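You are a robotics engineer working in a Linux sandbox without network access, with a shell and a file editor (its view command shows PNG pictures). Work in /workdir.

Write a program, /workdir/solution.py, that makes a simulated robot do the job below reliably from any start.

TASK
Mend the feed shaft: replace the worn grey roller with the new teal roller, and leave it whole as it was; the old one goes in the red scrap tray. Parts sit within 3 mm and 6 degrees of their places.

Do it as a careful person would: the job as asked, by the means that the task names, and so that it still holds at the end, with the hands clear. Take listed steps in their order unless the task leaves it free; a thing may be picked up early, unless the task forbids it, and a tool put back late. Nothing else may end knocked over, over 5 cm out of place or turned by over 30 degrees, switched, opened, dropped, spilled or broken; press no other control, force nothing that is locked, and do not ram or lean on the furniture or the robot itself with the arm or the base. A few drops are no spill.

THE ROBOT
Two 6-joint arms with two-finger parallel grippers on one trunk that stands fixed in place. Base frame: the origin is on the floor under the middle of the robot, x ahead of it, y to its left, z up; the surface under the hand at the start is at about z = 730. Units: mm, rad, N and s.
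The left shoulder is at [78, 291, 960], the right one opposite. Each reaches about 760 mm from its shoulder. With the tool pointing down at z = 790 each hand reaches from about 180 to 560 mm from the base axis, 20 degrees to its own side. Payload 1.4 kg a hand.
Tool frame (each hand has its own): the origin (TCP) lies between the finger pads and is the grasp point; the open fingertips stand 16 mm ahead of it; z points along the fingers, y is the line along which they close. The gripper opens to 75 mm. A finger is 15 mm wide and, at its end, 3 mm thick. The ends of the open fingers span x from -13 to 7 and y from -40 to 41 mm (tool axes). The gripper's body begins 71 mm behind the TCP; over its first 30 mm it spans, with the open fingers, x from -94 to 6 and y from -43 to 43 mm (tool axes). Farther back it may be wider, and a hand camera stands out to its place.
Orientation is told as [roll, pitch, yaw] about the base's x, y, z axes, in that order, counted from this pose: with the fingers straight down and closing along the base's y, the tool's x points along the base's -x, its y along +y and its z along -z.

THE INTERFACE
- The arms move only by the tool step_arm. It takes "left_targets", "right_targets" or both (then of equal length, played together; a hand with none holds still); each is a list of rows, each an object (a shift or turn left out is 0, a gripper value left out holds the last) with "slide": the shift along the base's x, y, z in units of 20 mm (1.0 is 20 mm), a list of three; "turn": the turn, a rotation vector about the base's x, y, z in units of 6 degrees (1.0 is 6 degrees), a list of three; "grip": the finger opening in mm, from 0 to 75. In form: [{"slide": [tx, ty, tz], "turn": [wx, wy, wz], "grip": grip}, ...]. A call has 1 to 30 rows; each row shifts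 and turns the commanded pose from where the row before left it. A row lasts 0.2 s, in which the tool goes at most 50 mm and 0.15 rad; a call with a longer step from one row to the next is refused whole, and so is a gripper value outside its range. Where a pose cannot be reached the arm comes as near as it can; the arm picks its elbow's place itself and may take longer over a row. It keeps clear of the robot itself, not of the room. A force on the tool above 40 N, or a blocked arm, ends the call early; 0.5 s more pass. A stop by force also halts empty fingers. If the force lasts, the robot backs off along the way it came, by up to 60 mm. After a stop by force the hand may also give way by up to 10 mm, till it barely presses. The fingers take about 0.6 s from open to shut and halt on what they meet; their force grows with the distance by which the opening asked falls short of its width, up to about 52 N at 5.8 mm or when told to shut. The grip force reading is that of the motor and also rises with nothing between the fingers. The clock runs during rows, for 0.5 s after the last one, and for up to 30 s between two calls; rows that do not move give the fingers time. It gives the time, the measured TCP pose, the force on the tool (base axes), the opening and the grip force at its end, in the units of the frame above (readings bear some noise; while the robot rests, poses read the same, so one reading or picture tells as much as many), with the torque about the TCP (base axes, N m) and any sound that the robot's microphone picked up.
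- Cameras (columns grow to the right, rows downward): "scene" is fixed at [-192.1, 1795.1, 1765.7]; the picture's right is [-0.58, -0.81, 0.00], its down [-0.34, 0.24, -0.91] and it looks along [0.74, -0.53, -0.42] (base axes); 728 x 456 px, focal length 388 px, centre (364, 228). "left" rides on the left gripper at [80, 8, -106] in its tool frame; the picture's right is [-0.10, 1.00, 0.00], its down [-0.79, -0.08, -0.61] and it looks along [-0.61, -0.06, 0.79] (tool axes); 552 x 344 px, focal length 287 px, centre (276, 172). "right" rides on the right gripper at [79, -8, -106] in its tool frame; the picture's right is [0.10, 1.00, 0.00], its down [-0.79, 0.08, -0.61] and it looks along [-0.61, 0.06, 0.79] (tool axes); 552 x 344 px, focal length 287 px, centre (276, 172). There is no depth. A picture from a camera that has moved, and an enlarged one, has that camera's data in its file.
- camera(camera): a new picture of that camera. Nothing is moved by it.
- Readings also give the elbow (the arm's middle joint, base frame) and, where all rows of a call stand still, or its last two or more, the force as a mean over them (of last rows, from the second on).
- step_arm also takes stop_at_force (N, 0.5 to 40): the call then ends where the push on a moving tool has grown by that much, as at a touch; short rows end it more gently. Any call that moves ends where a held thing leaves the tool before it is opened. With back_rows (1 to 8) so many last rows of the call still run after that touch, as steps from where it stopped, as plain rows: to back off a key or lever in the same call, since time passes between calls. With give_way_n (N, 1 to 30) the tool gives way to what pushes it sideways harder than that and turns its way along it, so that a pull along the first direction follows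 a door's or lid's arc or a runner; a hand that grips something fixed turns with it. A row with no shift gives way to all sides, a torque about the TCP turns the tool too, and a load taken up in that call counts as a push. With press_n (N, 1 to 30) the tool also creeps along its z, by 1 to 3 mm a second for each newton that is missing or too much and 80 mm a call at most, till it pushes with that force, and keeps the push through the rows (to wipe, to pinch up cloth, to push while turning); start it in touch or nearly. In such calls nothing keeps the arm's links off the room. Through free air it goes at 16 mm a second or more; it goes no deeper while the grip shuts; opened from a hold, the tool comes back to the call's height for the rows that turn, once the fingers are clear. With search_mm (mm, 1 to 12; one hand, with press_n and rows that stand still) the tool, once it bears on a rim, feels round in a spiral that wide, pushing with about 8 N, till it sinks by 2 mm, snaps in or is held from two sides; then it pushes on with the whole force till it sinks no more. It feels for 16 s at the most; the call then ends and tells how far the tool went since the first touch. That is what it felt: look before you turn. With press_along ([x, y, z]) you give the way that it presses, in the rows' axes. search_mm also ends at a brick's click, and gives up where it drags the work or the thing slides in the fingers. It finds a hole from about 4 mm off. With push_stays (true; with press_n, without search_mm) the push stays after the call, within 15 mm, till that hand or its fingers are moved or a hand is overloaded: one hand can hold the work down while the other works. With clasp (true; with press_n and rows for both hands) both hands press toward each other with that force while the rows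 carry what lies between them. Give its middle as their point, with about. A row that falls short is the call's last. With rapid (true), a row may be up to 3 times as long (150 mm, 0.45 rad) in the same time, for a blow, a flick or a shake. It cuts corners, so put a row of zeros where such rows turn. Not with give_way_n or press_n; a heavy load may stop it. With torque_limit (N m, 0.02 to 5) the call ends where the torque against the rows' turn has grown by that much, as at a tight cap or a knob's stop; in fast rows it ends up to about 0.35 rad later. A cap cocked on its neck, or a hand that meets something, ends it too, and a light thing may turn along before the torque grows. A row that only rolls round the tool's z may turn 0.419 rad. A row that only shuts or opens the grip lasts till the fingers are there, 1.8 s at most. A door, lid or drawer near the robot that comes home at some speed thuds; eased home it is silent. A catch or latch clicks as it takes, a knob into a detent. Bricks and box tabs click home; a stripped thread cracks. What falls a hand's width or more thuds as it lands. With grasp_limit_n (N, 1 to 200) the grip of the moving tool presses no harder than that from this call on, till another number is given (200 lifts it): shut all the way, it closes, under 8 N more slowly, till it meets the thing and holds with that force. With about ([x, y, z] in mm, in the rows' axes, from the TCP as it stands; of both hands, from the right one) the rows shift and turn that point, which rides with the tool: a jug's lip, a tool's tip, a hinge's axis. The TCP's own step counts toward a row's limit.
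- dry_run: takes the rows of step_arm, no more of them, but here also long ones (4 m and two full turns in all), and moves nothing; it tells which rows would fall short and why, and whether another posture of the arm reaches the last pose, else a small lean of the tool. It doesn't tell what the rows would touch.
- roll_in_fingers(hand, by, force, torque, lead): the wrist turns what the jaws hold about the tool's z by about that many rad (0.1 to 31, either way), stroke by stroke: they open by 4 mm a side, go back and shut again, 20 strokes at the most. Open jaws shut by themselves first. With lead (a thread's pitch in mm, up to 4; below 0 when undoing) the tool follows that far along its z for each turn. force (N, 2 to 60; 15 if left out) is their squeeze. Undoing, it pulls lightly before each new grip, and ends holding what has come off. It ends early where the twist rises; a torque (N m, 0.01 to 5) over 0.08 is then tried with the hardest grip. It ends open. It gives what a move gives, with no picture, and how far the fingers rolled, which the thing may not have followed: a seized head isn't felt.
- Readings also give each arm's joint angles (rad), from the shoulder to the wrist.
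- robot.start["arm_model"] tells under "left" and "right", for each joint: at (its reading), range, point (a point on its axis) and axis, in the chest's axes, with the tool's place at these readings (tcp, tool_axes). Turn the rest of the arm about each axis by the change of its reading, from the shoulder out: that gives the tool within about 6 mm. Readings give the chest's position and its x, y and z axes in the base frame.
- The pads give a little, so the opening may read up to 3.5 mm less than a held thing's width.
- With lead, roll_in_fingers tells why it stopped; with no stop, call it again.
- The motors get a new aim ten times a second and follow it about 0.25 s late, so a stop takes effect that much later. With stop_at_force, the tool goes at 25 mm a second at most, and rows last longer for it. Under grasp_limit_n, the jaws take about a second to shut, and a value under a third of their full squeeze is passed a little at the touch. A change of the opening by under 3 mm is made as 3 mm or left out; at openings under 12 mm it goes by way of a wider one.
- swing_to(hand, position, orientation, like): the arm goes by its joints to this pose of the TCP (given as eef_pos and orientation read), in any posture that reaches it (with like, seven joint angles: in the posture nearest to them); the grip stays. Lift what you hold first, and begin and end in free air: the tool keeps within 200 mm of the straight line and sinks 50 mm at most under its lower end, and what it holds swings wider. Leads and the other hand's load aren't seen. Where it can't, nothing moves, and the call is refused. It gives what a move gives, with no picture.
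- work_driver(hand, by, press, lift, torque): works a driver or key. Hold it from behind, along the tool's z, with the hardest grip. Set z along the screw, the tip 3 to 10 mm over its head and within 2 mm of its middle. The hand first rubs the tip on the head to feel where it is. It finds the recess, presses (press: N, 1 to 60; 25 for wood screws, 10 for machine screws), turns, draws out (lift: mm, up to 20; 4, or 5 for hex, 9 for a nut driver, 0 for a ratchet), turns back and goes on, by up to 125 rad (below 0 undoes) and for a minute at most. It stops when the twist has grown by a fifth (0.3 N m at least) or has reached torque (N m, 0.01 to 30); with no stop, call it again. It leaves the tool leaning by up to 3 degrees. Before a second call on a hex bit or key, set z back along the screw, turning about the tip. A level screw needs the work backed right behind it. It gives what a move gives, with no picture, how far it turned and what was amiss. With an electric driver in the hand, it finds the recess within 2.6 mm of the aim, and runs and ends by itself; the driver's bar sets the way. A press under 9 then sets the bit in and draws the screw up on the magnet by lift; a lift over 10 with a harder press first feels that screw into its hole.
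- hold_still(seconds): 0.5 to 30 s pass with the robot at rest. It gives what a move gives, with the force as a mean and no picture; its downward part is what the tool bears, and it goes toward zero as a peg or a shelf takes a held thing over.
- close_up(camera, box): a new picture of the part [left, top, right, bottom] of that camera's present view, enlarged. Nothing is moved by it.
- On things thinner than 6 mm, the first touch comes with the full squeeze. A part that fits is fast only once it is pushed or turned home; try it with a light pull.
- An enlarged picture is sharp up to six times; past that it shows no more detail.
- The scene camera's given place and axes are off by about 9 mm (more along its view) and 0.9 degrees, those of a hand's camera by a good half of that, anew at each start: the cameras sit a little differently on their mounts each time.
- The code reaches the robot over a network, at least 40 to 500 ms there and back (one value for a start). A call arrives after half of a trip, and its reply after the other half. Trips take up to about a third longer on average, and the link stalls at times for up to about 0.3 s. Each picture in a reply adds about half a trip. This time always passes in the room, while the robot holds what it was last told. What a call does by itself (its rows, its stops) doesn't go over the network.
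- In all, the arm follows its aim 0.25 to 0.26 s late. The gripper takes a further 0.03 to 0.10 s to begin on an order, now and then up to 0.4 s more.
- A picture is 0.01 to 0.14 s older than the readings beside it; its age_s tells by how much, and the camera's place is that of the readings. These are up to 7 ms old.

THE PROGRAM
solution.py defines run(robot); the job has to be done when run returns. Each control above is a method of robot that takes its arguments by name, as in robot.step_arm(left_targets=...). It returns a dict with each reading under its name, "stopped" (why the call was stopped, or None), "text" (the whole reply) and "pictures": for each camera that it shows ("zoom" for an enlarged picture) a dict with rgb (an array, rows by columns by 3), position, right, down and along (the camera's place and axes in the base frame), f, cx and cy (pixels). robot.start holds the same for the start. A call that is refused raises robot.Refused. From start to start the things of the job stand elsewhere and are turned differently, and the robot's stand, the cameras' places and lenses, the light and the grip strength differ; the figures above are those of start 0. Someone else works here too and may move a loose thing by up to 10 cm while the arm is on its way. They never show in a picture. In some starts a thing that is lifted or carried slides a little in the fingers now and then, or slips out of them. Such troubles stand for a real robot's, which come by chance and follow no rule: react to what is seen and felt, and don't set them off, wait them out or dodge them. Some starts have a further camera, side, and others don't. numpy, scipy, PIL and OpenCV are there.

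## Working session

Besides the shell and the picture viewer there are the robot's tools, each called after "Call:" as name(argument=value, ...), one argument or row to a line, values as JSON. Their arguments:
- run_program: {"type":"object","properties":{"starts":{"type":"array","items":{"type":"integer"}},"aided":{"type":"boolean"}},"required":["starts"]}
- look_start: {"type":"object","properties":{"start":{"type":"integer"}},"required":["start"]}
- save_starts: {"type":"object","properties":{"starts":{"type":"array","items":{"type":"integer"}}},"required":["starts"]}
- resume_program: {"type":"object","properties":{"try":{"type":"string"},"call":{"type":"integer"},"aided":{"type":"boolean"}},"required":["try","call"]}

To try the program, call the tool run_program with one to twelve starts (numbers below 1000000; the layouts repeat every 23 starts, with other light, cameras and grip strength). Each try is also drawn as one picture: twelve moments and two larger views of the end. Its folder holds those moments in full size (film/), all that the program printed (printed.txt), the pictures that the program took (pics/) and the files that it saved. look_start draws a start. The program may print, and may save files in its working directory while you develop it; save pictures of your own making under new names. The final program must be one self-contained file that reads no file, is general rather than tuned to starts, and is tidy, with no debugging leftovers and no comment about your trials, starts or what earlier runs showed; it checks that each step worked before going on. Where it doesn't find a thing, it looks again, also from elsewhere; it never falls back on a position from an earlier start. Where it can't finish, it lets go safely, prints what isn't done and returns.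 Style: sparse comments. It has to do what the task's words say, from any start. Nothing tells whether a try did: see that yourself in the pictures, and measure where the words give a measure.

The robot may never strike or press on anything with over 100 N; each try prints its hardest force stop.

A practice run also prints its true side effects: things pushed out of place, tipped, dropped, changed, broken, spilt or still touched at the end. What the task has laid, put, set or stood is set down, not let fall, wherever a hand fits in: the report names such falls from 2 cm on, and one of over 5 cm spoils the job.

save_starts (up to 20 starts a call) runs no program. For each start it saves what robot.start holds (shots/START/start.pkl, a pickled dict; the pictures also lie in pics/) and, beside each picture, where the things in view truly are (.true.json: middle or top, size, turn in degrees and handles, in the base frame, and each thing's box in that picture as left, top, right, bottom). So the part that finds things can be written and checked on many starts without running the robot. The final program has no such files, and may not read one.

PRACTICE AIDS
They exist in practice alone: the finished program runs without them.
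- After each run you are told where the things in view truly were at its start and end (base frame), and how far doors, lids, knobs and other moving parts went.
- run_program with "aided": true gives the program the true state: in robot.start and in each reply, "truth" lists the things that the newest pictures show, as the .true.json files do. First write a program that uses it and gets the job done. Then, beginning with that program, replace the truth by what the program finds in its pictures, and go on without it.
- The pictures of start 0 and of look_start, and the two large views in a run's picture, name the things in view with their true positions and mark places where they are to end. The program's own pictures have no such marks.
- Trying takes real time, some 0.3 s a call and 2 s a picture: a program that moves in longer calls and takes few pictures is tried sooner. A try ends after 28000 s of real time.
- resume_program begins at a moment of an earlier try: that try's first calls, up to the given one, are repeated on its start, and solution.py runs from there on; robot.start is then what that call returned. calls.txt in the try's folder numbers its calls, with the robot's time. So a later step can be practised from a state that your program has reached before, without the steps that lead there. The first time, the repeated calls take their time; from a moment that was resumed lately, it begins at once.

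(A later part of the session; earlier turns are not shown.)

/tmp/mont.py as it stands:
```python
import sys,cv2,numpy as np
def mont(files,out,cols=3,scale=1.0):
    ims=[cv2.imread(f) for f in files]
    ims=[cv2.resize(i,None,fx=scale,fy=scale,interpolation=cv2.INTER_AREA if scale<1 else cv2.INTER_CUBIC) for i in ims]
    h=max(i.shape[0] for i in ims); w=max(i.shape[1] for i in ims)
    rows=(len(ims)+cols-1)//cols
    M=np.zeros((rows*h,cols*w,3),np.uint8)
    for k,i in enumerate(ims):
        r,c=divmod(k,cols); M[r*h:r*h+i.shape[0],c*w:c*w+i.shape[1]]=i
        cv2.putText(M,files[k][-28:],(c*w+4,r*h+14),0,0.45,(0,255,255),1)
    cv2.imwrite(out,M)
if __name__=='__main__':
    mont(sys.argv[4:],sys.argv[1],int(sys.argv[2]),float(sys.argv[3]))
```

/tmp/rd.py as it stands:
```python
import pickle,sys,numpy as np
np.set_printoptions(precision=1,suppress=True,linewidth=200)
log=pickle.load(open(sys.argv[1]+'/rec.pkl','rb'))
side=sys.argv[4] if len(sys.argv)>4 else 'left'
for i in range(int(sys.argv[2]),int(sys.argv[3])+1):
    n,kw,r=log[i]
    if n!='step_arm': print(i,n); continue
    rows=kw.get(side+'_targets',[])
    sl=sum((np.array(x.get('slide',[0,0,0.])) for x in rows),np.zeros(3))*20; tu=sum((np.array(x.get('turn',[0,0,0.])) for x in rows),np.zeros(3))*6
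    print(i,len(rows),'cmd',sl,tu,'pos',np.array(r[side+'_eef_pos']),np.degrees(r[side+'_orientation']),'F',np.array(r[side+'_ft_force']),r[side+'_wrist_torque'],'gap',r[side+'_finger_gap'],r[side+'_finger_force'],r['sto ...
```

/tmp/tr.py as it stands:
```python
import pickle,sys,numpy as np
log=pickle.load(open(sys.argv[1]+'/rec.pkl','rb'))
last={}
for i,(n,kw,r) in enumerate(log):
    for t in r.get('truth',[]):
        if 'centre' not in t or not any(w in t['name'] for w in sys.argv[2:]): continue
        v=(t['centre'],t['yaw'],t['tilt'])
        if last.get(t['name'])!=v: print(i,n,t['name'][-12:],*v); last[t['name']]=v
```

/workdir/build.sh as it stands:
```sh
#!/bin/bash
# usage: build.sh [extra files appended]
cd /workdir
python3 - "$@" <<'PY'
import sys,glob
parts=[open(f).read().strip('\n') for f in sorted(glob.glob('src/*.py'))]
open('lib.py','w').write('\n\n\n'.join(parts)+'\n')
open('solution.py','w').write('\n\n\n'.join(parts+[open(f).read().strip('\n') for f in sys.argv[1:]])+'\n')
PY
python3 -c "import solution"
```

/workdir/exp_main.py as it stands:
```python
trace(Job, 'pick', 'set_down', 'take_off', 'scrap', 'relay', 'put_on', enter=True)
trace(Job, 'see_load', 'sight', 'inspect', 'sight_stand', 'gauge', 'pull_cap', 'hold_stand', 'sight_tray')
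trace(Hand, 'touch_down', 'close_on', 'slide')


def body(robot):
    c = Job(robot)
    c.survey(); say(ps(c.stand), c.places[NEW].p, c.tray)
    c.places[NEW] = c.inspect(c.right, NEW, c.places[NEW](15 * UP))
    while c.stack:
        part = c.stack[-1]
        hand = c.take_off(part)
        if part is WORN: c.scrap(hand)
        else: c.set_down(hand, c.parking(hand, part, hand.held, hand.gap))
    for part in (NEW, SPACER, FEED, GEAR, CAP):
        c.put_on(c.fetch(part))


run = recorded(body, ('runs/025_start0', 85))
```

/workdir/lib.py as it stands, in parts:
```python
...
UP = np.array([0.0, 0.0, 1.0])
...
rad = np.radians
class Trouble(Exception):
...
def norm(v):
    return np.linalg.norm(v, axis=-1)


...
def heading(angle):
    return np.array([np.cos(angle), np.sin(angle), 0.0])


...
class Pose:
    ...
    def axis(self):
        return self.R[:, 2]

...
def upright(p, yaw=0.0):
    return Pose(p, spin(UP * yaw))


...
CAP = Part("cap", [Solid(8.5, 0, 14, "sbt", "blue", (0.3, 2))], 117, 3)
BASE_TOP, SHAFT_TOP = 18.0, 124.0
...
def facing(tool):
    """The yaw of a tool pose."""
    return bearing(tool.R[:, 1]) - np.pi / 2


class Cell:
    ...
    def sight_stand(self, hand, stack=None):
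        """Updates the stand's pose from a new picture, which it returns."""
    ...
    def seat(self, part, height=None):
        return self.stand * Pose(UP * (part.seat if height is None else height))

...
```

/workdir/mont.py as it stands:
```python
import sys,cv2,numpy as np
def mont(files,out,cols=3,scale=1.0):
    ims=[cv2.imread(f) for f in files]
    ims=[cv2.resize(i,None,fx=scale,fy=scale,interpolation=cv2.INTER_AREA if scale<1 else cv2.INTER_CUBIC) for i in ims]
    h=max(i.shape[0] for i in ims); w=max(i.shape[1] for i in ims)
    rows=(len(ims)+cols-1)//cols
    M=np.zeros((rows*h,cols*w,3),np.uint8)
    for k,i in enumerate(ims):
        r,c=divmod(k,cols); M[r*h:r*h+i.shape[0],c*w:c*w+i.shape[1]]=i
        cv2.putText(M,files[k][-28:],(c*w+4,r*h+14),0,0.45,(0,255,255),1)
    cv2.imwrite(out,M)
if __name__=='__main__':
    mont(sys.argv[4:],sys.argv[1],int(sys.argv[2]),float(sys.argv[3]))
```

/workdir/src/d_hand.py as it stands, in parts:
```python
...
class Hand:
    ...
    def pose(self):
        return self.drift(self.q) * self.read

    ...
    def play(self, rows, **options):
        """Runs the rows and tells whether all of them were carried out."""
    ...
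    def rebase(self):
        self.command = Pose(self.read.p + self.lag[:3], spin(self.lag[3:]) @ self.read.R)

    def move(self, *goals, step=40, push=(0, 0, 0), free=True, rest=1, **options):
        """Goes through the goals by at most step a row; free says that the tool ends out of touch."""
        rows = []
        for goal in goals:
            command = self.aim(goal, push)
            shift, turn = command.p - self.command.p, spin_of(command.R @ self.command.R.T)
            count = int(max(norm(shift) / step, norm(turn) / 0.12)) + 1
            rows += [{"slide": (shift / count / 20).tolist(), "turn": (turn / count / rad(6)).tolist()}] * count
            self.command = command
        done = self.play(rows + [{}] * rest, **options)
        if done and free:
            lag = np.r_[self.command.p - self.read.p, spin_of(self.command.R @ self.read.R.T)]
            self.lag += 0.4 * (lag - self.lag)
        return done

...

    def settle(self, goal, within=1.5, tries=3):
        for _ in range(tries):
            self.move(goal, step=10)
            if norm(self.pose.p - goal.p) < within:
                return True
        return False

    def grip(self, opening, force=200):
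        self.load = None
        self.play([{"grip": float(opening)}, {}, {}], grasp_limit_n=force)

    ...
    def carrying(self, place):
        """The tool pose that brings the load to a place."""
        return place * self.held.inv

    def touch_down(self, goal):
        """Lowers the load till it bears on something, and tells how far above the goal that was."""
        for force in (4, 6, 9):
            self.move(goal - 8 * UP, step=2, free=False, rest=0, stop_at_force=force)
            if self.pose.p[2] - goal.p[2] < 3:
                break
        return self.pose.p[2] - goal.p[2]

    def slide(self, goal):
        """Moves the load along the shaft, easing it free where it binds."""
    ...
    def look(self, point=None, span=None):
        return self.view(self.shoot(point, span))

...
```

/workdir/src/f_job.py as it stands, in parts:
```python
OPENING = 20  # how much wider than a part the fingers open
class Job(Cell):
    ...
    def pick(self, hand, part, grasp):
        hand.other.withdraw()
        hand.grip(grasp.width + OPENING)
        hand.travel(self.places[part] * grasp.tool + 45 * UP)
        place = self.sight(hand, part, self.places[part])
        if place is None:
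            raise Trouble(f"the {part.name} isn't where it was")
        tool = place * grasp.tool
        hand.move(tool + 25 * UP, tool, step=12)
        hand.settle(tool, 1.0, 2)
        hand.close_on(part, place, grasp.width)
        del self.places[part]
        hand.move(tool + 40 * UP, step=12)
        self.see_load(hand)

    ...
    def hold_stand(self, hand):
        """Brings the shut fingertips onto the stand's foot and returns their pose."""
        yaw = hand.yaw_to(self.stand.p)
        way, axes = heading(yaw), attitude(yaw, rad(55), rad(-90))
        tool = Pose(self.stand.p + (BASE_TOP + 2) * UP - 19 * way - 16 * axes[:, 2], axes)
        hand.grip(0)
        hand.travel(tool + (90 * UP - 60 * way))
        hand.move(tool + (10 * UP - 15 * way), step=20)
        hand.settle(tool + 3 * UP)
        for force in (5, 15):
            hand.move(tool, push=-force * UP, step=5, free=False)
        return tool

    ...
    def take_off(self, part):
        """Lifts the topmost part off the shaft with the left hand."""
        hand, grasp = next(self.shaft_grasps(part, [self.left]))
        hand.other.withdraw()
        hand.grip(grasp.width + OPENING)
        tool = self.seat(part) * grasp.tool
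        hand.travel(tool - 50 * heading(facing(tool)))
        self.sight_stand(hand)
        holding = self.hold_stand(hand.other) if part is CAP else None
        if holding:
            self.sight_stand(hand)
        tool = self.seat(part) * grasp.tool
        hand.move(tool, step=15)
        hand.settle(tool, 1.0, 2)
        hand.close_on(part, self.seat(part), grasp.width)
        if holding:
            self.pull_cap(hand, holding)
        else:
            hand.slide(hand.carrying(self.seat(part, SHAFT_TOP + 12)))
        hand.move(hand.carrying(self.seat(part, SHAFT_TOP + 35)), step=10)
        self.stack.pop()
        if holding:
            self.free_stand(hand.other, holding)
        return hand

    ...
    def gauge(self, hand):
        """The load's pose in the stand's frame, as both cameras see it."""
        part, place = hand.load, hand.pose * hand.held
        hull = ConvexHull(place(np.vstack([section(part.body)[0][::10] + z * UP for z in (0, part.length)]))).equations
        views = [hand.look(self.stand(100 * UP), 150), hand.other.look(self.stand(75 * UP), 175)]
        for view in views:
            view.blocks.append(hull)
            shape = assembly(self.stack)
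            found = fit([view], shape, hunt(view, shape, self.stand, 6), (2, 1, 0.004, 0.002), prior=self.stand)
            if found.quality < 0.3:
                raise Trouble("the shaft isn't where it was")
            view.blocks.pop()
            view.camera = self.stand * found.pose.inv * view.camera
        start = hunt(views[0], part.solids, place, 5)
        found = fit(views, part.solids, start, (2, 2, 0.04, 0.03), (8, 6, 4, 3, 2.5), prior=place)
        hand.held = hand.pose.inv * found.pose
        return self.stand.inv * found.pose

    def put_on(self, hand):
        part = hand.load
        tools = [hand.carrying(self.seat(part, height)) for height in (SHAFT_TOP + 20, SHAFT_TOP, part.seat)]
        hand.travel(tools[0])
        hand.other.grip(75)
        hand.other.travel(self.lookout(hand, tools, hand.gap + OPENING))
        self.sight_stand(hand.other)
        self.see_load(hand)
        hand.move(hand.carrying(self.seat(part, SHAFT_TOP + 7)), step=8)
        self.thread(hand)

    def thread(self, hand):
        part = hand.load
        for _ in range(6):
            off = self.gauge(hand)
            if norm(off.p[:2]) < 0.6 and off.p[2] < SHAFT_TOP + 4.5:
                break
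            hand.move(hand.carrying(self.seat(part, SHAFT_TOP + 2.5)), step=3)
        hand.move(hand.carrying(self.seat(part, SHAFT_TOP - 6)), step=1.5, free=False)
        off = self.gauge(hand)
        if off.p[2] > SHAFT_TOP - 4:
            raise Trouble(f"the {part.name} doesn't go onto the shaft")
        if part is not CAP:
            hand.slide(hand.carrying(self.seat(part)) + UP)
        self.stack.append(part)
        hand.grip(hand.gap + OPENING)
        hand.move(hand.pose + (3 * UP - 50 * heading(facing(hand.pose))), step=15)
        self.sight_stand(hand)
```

Call:
resume_program(
  try="runs/026_start0",
  call=245,
  aided=true,
)

```text
start 0: the program ran to its end; ended at 558 s after 47 calls; force stops 0; side effects: fs roller is still touched; picture: runs/029_start0/film.png
truly, at the start (base frame, mm): feed shaft stand middle [500.0, 103.0, 792.0], turned -129.0 degrees; new teal roller middle [428.0, -133.0, 754.0], turned -110.0 degrees; shaft spacer middle [500.0, 103.0, 798.0], turned -129.0 degrees; feed roller middle [500.0, 103.0, 819.0], turned -129.0 degrees; drive gear middle [500.0, 103.0, 839.0], turned -129.0 degrees; retaining cap middle [500.0, 103.0, 854.0], turned -129.0 degrees; worn grey roller middle [503.0, 101.0, 775.0], turned -129.0 degrees; scrap top [490.0, 319.0, 734.0], turned -73.0 degrees; roller board middle [407.0, -167.0, 734.0], turned -85.0 degrees; red scrap tray middle [490.0, 319.0, 746.0], turned -73.0 degrees
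truly, at the end (base frame, mm): feed shaft stand middle [500.0, 103.0, 792.0], turned -128.0 degrees; bronze bush middle [500.0, 103.0, 755.0], turned -128.0 degrees; new teal roller middle [503.0, 101.0, 775.0], turned -128.0 degrees; shaft spacer middle [501.0, 103.0, 798.0], turned -134.0 degrees; feed roller middle [499.0, 101.0, 868.0], turned -129.0 degrees; drive gear middle [466.0, 189.0, 737.0], turned -160.0 degrees; worn grey roller middle [495.0, 319.0, 749.0], turned -84.0 degrees; scrap top [493.0, 319.0, 734.0], turned -73.0 degrees; feed shaft leaflet middle [722.0, 88.0, 863.0], turned -94.0 degrees; roller board middle [407.0, -167.0, 734.0], turned -85.0 degrees; red scrap tray middle [493.0, 319.0, 746.0], turned -73.0 degrees
  slide None q [] F [-4.  1. -0.] gap 22.7
[249]    gauge <[ -0.37   0.14 122.99] tilt [0.86 0.07] yaw -0.2> q [0.85 0.74 0.69] F [-4.  1. -0.] gap 22.7
[253]    gauge <[  2.21   0.47 125.18] tilt [-0.85 -1.21] yaw -0.3> q [0.85 0.71 0.72] F [0. 0. 2.] gap 22.7
  ! 254 ['the left tool went since the first touch: [0.5, -0.3, -22.4]', 'stopped in row 3 (left hand): it sank and bears again, or is held from two sides; the commanded pose is now the measured one'] []
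[254] took 465.5 [([500.0, 103.0, 792.0], -128.0, 0)]
[256]    gauge <[-0.07 -0.06 76.41] tilt [-0.53 -0.38] yaw -0.5> q [0.83 0.65 0.72] F [-2.  1.  2.] gap 22.7
[258]    slide None q [] F [ 1.  0. -2.] gap 22.7
[262]    gauge <[  0.87   0.23 127.45] tilt [-0.14  0.1 ] yaw -0.1> q [0.79 0.71 0.61] F [1. 0. 1.] gap 22.7
  ! 263 ['the left tool went since the first touch: [0.0, -0.2, -0.1]'] 
[263] took 493.8 [([500.0, 103.0, 792.0], -128.0, 0)]
[265]    gauge <[-0.39 -0.08 76.04] tilt [0.35 0.21] yaw -0.6> q [0.76 0.68 0.72] F [2. 0. 5.] gap 22.7
[267]    slide None q [] F [ 1. -1. -2.] gap 22.7
[271]    gauge <[  0.36   2.07 125.9 ] tilt [-1.05  0.3 ] yaw 0.5> q [0.88 0.72 0.69] F [0. 0. 2.] gap 22.6
  ! 272 ['the left tool went since the first touch: [0.4, 1.2, -46.8]', 'stopped in row 3 (left hand): it sank and bears again, or is held from two sides; the commanded pose is now the measured one'] []
[272] took 512.6 [([500.0, 103.0, 792.0], -128.0, 0)]
[274]    gauge <[-0.16 -0.04 76.47] tilt [ 0.71 -0.31] yaw 0.7> q [0.79 0.64 0.68] F [-2. -0.  4.] gap 22.6
[276]    slide None q [] F [-0. -1. -2.] gap 22.6
[280]    gauge <[  3.53   1.82 127.7 ] tilt [-1.    0.45] yaw 0.1> q [0.82 0.71 0.71] F [-0.  1.  1.] gap 22.6
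  ! 281 ['the left tool went since the first touch: [3.7, -0.9, -48.5]', 'stopped in row 3 (left hand): it sank and bears again, or is held from two sides; the commanded pose is now the measured one'] []
[281] took 532.6 [([500.0, 103.0, 792.0], -128.0, 0)]
[283]    gauge <[ 0.21  0.03 76.36] tilt [0.1  0.73] yaw 0.1> q [0.85 0.67 0.69] F [ 0. -0.  4.] gap 22.6
[285]    slide None q [] F [-1.  0. -2.] gap 22.6
[289]    gauge <[  1.87   3.41 127.62] tilt [-1.72  0.11] yaw -0.2> q [0.87 0.68 0.67] F [2. 1. 1.] gap 22.6
  ! 290 ['the left tool went since the first touch: [0.6, -0.3, -0.2]'] 
[290] took 557.6 [([500.0, 103.0, 792.0], -128.0, 0)]
[292]    gauge <[ -0.31   2.97 125.  ] tilt [0.18 0.31] yaw 0.4> q [0.82 0.7  0.74] F [-6.  3.  8.] gap 22.6
[292] END Done() ['put_on', 'thread']
```

```bash
cd /workdir && python3 /tmp/rd.py runs/025_start0 56 62 | cut -c1-150; python3 - <<'E'
s=open('src/d_hand.py').read()
s=s.replace('''push=(0, 0, 0), free=True, rest=1, **options):
        """Goes through the goals by at most step a row; free says that the tool ends out of touch."""''',
'''push=(0, 0, 0), learn=0.4, rest=1, **options):
        """Goes through the goals by at most step a row; learn is the share of the final miss to allow for later."""''')
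s=s.replace('''        if done and free:
''','''        if done:
''').replace("self.lag += 0.4 * (lag","self.lag += learn * (lag")
i=s.index('    def settle('); j=s.index('    def grip(')
s=s[:i]+'''    def approach(self, goal, back, within=1.4, tries=3):
        """Comes to the goal the same way at each try, so that the joints' friction can be allowed for."""
        for _ in range(tries):
            self.move(goal + back, step=15, learn=0, rest=0)
            self.move(goal, step=4, learn=0.7)
            if norm(self.pose.p - goal.p) < within:
                return

    def feel_down(self, **options):
        """Lets the load sink as far as it goes under a light push."""
        self.play([{}] * 3, press_n=5, press_along=[0, 0, -1], **options)
        self.rebase()

'''+s[j:]
s=s.replace("free=False","learn=0")
open('src/d_hand.py','w').write(s)
s=open('src/f_job.py').read()
s=s.replace("free=False","learn=0")
s=s.replace('''        hand.move(tool + 25 * UP, tool, step=12)
        hand.settle(tool, 1.0, 2)
''','''        hand.move(tool + 32 * UP, step=12)
        hand.approach(tool, 10 * UP)
''')
s=s.replace('''        hand.move(tool + (10 * UP - 15 * way), step=20)
        hand.settle(tool + 3 * UP)
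''','''        hand.approach(tool + 3 * UP, 8 * UP - 12 * way, 2)
''')
s=s.replace('''        hand.move(tool, step=15)
        hand.settle(tool, 1.0, 2)
''','''        hand.approach(tool, -12 * heading(facing(tool)))
''')
s=s.replace("hand.look(self.stand(100 * UP), 150)","hand.look(place.p - 20 * UP, 150)")
i=s.index('        hand.move(hand.carrying(self.seat(part, SHAFT_TOP + 7))')
s=s[:i]+'''        self.thread(hand)
        if part is CAP:
            self.press_cap(hand)
        elif self.gauge(hand).p[2] > part.seat + 2:
            hand.slide(hand.carrying(self.seat(part)) + UP)
        self.stack.append(part)
        hand.grip(hand.gap + OPENING)
        hand.move(hand.pose + (3 * UP - 50 * heading(facing(hand.pose))), step=15)
        self.sight_stand(hand)

    def align(self, hand, turn):
        part = hand.load
        hand.move(hand.carrying(self.seat(part, SHAFT_TOP + 9) * upright(0 * UP, turn)), step=5)
        self.gauge(hand)
        for _ in range(4):
            hand.approach(hand.carrying(self.seat(part, SHAFT_TOP + 4) * upright(0 * UP, turn)), 8 * UP, tries=1)
            off = self.gauge(hand)
            if norm(off.p[:2]) < 1.3 and norm(off.axis[:2]) < 0.03:
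                return

    def thread(self, hand):
        """Brings the load's bore over the shaft's tip and feels it on."""
        part = hand.load
        for turn in (0, 0, 9, -9, 18, -18) if part.keyed else (0, 0, 0):
            self.align(hand, rad(turn))
            hand.feel_down(search_mm=3.5)
            if self.gauge(hand).p[2] < SHAFT_TOP - 3:
                return
        raise Trouble(f"the {part.name} doesn't go onto the shaft")

    def press_cap(self, hand):
        tool = hand.pose
        for force in range(5, 50, 4):
            hand.move(tool - force / 12 * UP, push=-force * UP, step=3, learn=0, rest=2)
            self.gauge(hand)
            if hand.heard or hand.force[2] > 33:
                break
        hand.move(hand.pose, step=3, learn=0)
        self.gauge(hand)
'''
open('src/f_job.py','w').write(s)
E
sed "s#, ('runs/025_start0', 85)##" exp_main.py > exp.py; ./build.sh devlib.py exp.py
```

```text
56 3 cmd [0. 0. 0.] [0. 0. 0.] pos [494.2 102.2 868.2] [ -0.4 -31.5 -28.7] F [ 0.5 -0.4  2.4] [-0.04, -0.04, 0.04] gap 15.8 51.8 
57 0 cmd [0. 0. 0.] [0. 0. 0.] pos [494.3 102.3 868.1] [ -0.4 -31.5 -28.7] F [0.8 0.2 0.6] [0.02, -0.06, 0.06] gap 15.8 51.9 
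58 5 cmd [ 4.4 -2.5  6. ] [-0.7 -1.  -0.1] pos [495.  102.2 869.2] [ -0.4 -31.5 -28.7] F [-4.2  1.6 -6.4] [-0.05, -0.12, -0.02] gap 15.8 52.0 
59 5 cmd [ 3.7 -1.7  4.9] [-0.5 -1.  -0. ] pos [495.4 102.1 870.1] [ -0.5 -31.4 -28.6] F [ -3.2   1.2 -11.2] [-0.03, -0.15, -0.01] gap 15.8 52.6 
60 5 cmd [ 3.5 -1.7  4.9] [-0.5 -1.  -0. ] pos [495.2 101.9 871. ] [ -0.3 -31.6 -28.8] F [ 4.9 -2.8 -8.7] [-0.14, 0.0, -0.04] gap 15.8 52.0 
61 0 cmd [0. 0. 0.] [0. 0. 0.] pos [495.1 101.9 871. ] [ -0.2 -31.6 -28.8] F [  6.2  -2.  -10.4] [0.04, 0.04, -0.01] gap 15.8 51.9 
62 5 cmd [ 3.6 -1.7  5.1] [-0.5 -1.  -0. ] pos [506.1  97.1 883.2] [  0.  -34.6 -28.8] F [ 0.5 -0.3 -2.7] [0.1, 0.04, -0.03] gap 15.8 52.5 
```

Call:
run_program(
  starts=[0],
  aided=true,
)

```text
start 0: the program ran to its end; ended at 312 s after 162 calls; force stops 0; side effects: none; picture: runs/030_start0/film.png
truly, at the start (base frame, mm): feed shaft stand middle [500.0, 103.0, 792.0], turned -129.0 degrees; new teal roller middle [428.0, -133.0, 754.0], turned -110.0 degrees; shaft spacer middle [500.0, 103.0, 798.0], turned -129.0 degrees; feed roller middle [500.0, 103.0, 819.0], turned -129.0 degrees; drive gear middle [500.0, 103.0, 839.0], turned -129.0 degrees; retaining cap middle [500.0, 103.0, 854.0], turned -129.0 degrees; worn grey roller middle [503.0, 101.0, 775.0], turned -129.0 degrees; scrap top [490.0, 319.0, 734.0], turned -73.0 degrees; roller board middle [407.0, -167.0, 734.0], turned -85.0 degrees; red scrap tray middle [490.0, 319.0, 746.0], turned -73.0 degrees
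truly, at the end (base frame, mm): feed shaft stand middle [500.0, 104.0, 792.0], turned -127.0 degrees; bronze bush middle [500.0, 105.0, 755.0], turned -128.0 degrees; new teal roller middle [395.0, -129.0, 753.0], turned -79.0 degrees; shaft spacer middle [463.0, -3.0, 738.0], turned -124.0 degrees; feed roller middle [418.0, 140.0, 743.0], turned -121.0 degrees; drive gear middle [465.0, 189.0, 737.0], turned -160.0 degrees; retaining cap middle [431.0, 45.0, 737.0], turned -75.0 degrees; worn grey roller middle [492.0, 319.0, 749.0], turned -85.0 degrees; scrap top [491.0, 319.0, 734.0], turned -73.0 degrees; roller board middle [406.0, -167.0, 734.0], turned -85.0 degrees; red scrap tray middle [491.0, 319.0, 746.0], turned -73.0 degrees; feed shaft leaflet middle [722.0, 88.0, 863.0], turned -94.0 degrees
ar
[79]    sight_stand View q [0.82] F [-2. -0.  2.] gap 53.8
[84]    close_on None q [] F [-2.  1.  2.] gap 32.5
[86]    slide None q [] F [ 0.  0. -1.] gap 32.5
[87] set_down L <[461.86 193.85 730.  ] tilt [0. 0.] yaw 110.3>
[89]    see_load True q [0.76] F [ 1. -0.  2.] gap 32.3
  ! 91 stopped in row 9 ( []
[91]    touch_down 0.09903648285478539 q [] F [ 2.  0. -1.] gap 32.2
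[94]    sight <[461.4  193.35 730.29] tilt [0.22 0.09] yaw 110.3> q [0.85] F [ 0. -1. -2.] gap 52.2
[94] take_off feed
[97]    sight_stand View q [0.79] F [-1. -0.  2.] gap 44.2
[100]    close_on None q [] F [-3.  1.  1.] gap 22.7
[102]    slide None q [] F [-0.  0. -2.] gap 22.7
[103] set_down L <[413.9  145.72 730.  ] tilt [0. 0.] yaw 146.5>
[105]    see_load True q [0.5  0.4  0.46 0.47] F [-0.  0.  2.] gap 22.7
  ! 107 stopped in row 8 ( []
[107]    touch_down 0.7450171266500547 q [] F [ 0. -0.  3.] gap 22.7
[110]    sight <[414.68 145.06 730.42] tilt [ 0.28 -0.21] yaw 146.5> q [0.79] F [-1. -1. -2.] gap 42.9
[110] take_off spacer
[113]    sight_stand View q [0.8] F [-2.  1.  1.] gap 34.7
[118]    close_on None q [] F [-3.  2.  1.] gap 13.4
[120]    slide None q [] F [ 1. -0. -1.] gap 13.4
[121] set_down L <[461.93   2.12 730.  ] tilt [0. 0.] yaw 148.8>
[123]    see_load True q [0.75] F [-2.  2.  2.] gap 13.4
  ! 125 stopped in row 7 ( []
[125]    touch_down 2.2426450524841357 q [] F [ 1.  0. -0.] gap 13.4
[128]    sight <[462.59   2.77 732.59] tilt [-0.21  0.04] yaw 148.8> q [0.84] F [ 0. -0. -1.] gap 33.4
[128] take_off grey
[131]    sight_stand View q [0.87] F [ 0. -1.  2.] gap 56.5
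[138]    close_on None q [] F [ 1. -1.  1.] gap 34.7
[140]    slide None q [] F [ 0. -1. -3.] gap 34.7
[141] scrap L
[143]    sight_tray None q [] F [4. 1. 1.] gap 34.7
[144]    see_load True q [0.78] F [4. 1. 1.] gap 34.7
  ! 147 stopped in row 21  []
[147]    touch_down -1.711652995679401 q [] F [0. 1. 1.] gap 34.7
[151]    sight_tray None q [] F [-0.  0. -1.] gap 54.7
[151] pick R teal G(yaw -90 pitch 36)
[155]    sight <[ 421.32 -125.51  734.47] tilt [0.86 1.31] yaw 160.7> q [0.64] F [-0. -0.  2.] gap 48.0
[159]    close_on None q [] F [-1. -0.  0.] gap 27.5
[161]    see_load True q [0.31 0.37 0.26 0.39] F [ 2.  0. -2.] gap 27.5
[161] put_on R
  ! 162 ['heard: thud', 'stopped in row 4 (right hand): the held thing left the tool; the commanded pose is now the measured one'] ['heard: thud']
[162] END Trouble('the new teal roller slipped out of the right hand') ['put_on', 'travel', 'move', 'play']
```

```bash
cd /workdir; python3 /tmp/tr.py runs/030_start0 teal; python3 /tmp/rd.py runs/030_start0 156 162 right | cut -c1-200; python3 mont.py v/a.png 2 1 $(ls runs/030_start0/pics/*.png | tail -2)
```

```text
0 start  teal roller [428.0, -133.0, 754.0] -110.0 0
159 step_arm  teal roller [427.0, -133.0, 754.0] -111.0 0
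160 step_arm  teal roller [427.0, -135.0, 792.0] -111.0 1
162 step_arm  teal roller [395.0, -129.0, 753.0] -79.0 90
156 3 cmd [ -0.3   5.9 -14.5] [-2.   1.1  0.1] pos [ 424.5 -138.5  796.6] [  1.5 -34.8  69.4] F [-1.  -0.6  1.9] [0.02, 0.07, -0.01] gap 48.0 0.1 
157 2 cmd [  0.9   0.4 -22.3] [-0.2 -0.1 -0.2] pos [ 425.4 -136.3  774. ] [  1.4 -34.9  69.5] F [-0.7 -0.5  1.9] [0.0, 0.05, 0.01] gap 48.0 0.0 
158 4 cmd [  0.    0.  -10.1] [-0. -0.  0.] pos [ 426.2 -137.2  762.8] [  1.5 -34.8  69.3] F [-1.7  0.7  1.2] [0.04, 0.06, 0.01] gap 48.0 0.0 
159 3 cmd [0. 0. 0.] [0. 0. 0.] pos [ 426.5 -136.9  763. ] [  1.6 -34.8  68.8] F [-1.3 -0.2  0.4] [0.03, -0.02, 0.0] gap 27.5 51.8 
160 5 cmd [-0.1 -0.3 41.3] [-0.3 -0.1 -0.1] pos [ 426.4 -138.3  802.2] [  1.3 -34.3  68.9] F [ 1.6  0.4 -1.6] [0.01, -0.02, 0.02] gap 27.5 51.5 
161 close_up
162 13 cmd [ 73.8 233.2  96.4] [  0.5  -1.6 -19.5] pos [ 431.6 -121.   918.9] [  0.9 -34.9  67.9] F [-0.5  0.1  0. ] [-0.03, 0.02, 0.03] gap 0.0 40.1 stopped in row 4 (right hand): the held thing left
```

View /workdir/v/a.png

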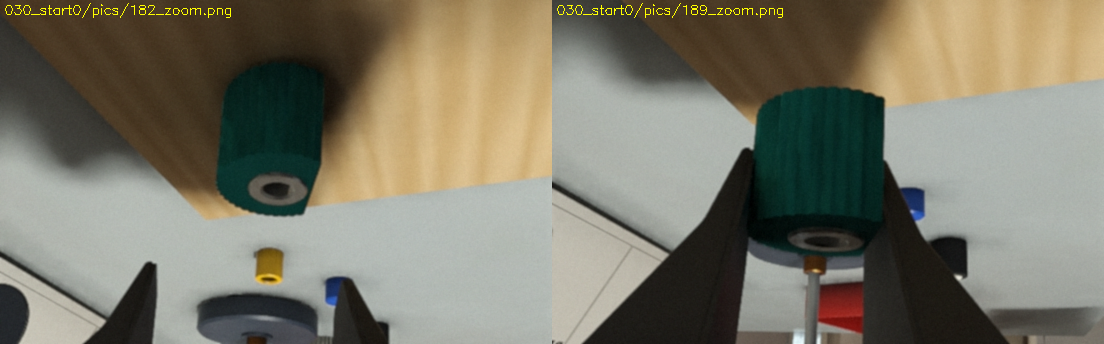

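```bash
cd /workdir
sed -i "s#run = recorded(body)#run = recorded(body, ('runs/030_start0', 161))#" exp.py; ./build.sh devlib.py exp.py
```

```text
(no output)
```

Call:
resume_program(
  try="runs/030_start0",
  call=161,
  aided=true,
)

```text
start 0: the program ran to its end; ended at 341 s after 1 calls; force stops 0; side effects: none; picture: runs/031_start0/film.png
truly, at the start (base frame, mm): feed shaft stand middle [500.0, 103.0, 792.0], turned -129.0 degrees; new teal roller middle [428.0, -133.0, 754.0], turned -110.0 degrees; shaft spacer middle [500.0, 103.0, 798.0], turned -129.0 degrees; feed roller middle [500.0, 103.0, 819.0], turned -129.0 degrees; drive gear middle [500.0, 103.0, 839.0], turned -129.0 degrees; retaining cap middle [500.0, 103.0, 854.0], turned -129.0 degrees; worn grey roller middle [503.0, 101.0, 775.0], turned -129.0 degrees; scrap top [490.0, 319.0, 734.0], turned -73.0 degrees; roller board middle [407.0, -167.0, 734.0], turned -85.0 degrees; red scrap tray middle [490.0, 319.0, 746.0], turned -73.0 degrees
truly, at the end (base frame, mm): feed shaft stand middle [500.0, 104.0, 792.0], turned -127.0 degrees; bronze bush middle [500.0, 105.0, 755.0], turned -128.0 degrees; new teal roller middle [429.0, -131.0, 754.0], turned -103.0 degrees; shaft spacer middle [463.0, -3.0, 738.0], turned -124.0 degrees; feed roller middle [418.0, 140.0, 743.0], turned -121.0 degrees; drive gear middle [465.0, 189.0, 737.0], turned -160.0 degrees; retaining cap middle [431.0, 45.0, 737.0], turned -75.0 degrees; worn grey roller middle [492.0, 319.0, 749.0], turned -85.0 degrees; scrap top [491.0, 319.0, 734.0], turned -73.0 degrees; roller board middle [406.0, -167.0, 734.0], turned -85.0 degrees; red scrap tray middle [491.0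, 319.0, 746.0], turned -73.0 degrees; feed shaft leaflet middle [722.0, 88.0, 863.0], turned -94.0 degrees
==== live from 161
[161]    see_load True q [0.31 0.37 0.26 0.39] F [ 2.  0. -2.] gap 27.5
[161] put_on R
  ! 162 ['heard: thud', 'stopped in row 4 (right hand): the held thing left the tool; the commanded pose is now the measured one'] ['heard: thud']
[162] END Trouble('the new teal roller slipped out of the right hand') ['put_on', 'travel', 'move', 'play']
```

```bash
cd /workdir && wc -l src/*.py devlib.py exp.py exp_main.py && cat build.sh
```

```text
  148 src/a_base.py
  175 src/b_shapes.py
  279 src/c_sight.py
  206 src/d_hand.py
  185 src/e_cell.py
  253 src/f_job.py
  129 devlib.py
   19 exp.py
   19 exp_main.py
 1413 total
#!/bin/bash
# usage: build.sh [extra files appended]
cd /workdir
python3 - "$@" <<'PY'
import sys,glob
parts=[open(f).read().strip('\n') for f in sorted(glob.glob('src/*.py'))]
open('lib.py','w').write('\n\n\n'.join(parts)+'\n')
open('solution.py','w').write('\n\n\n'.join(parts+[open(f).read().strip('\n') for f in sys.argv[1:]])+'\n')
PY
python3 -c "import solution"
```

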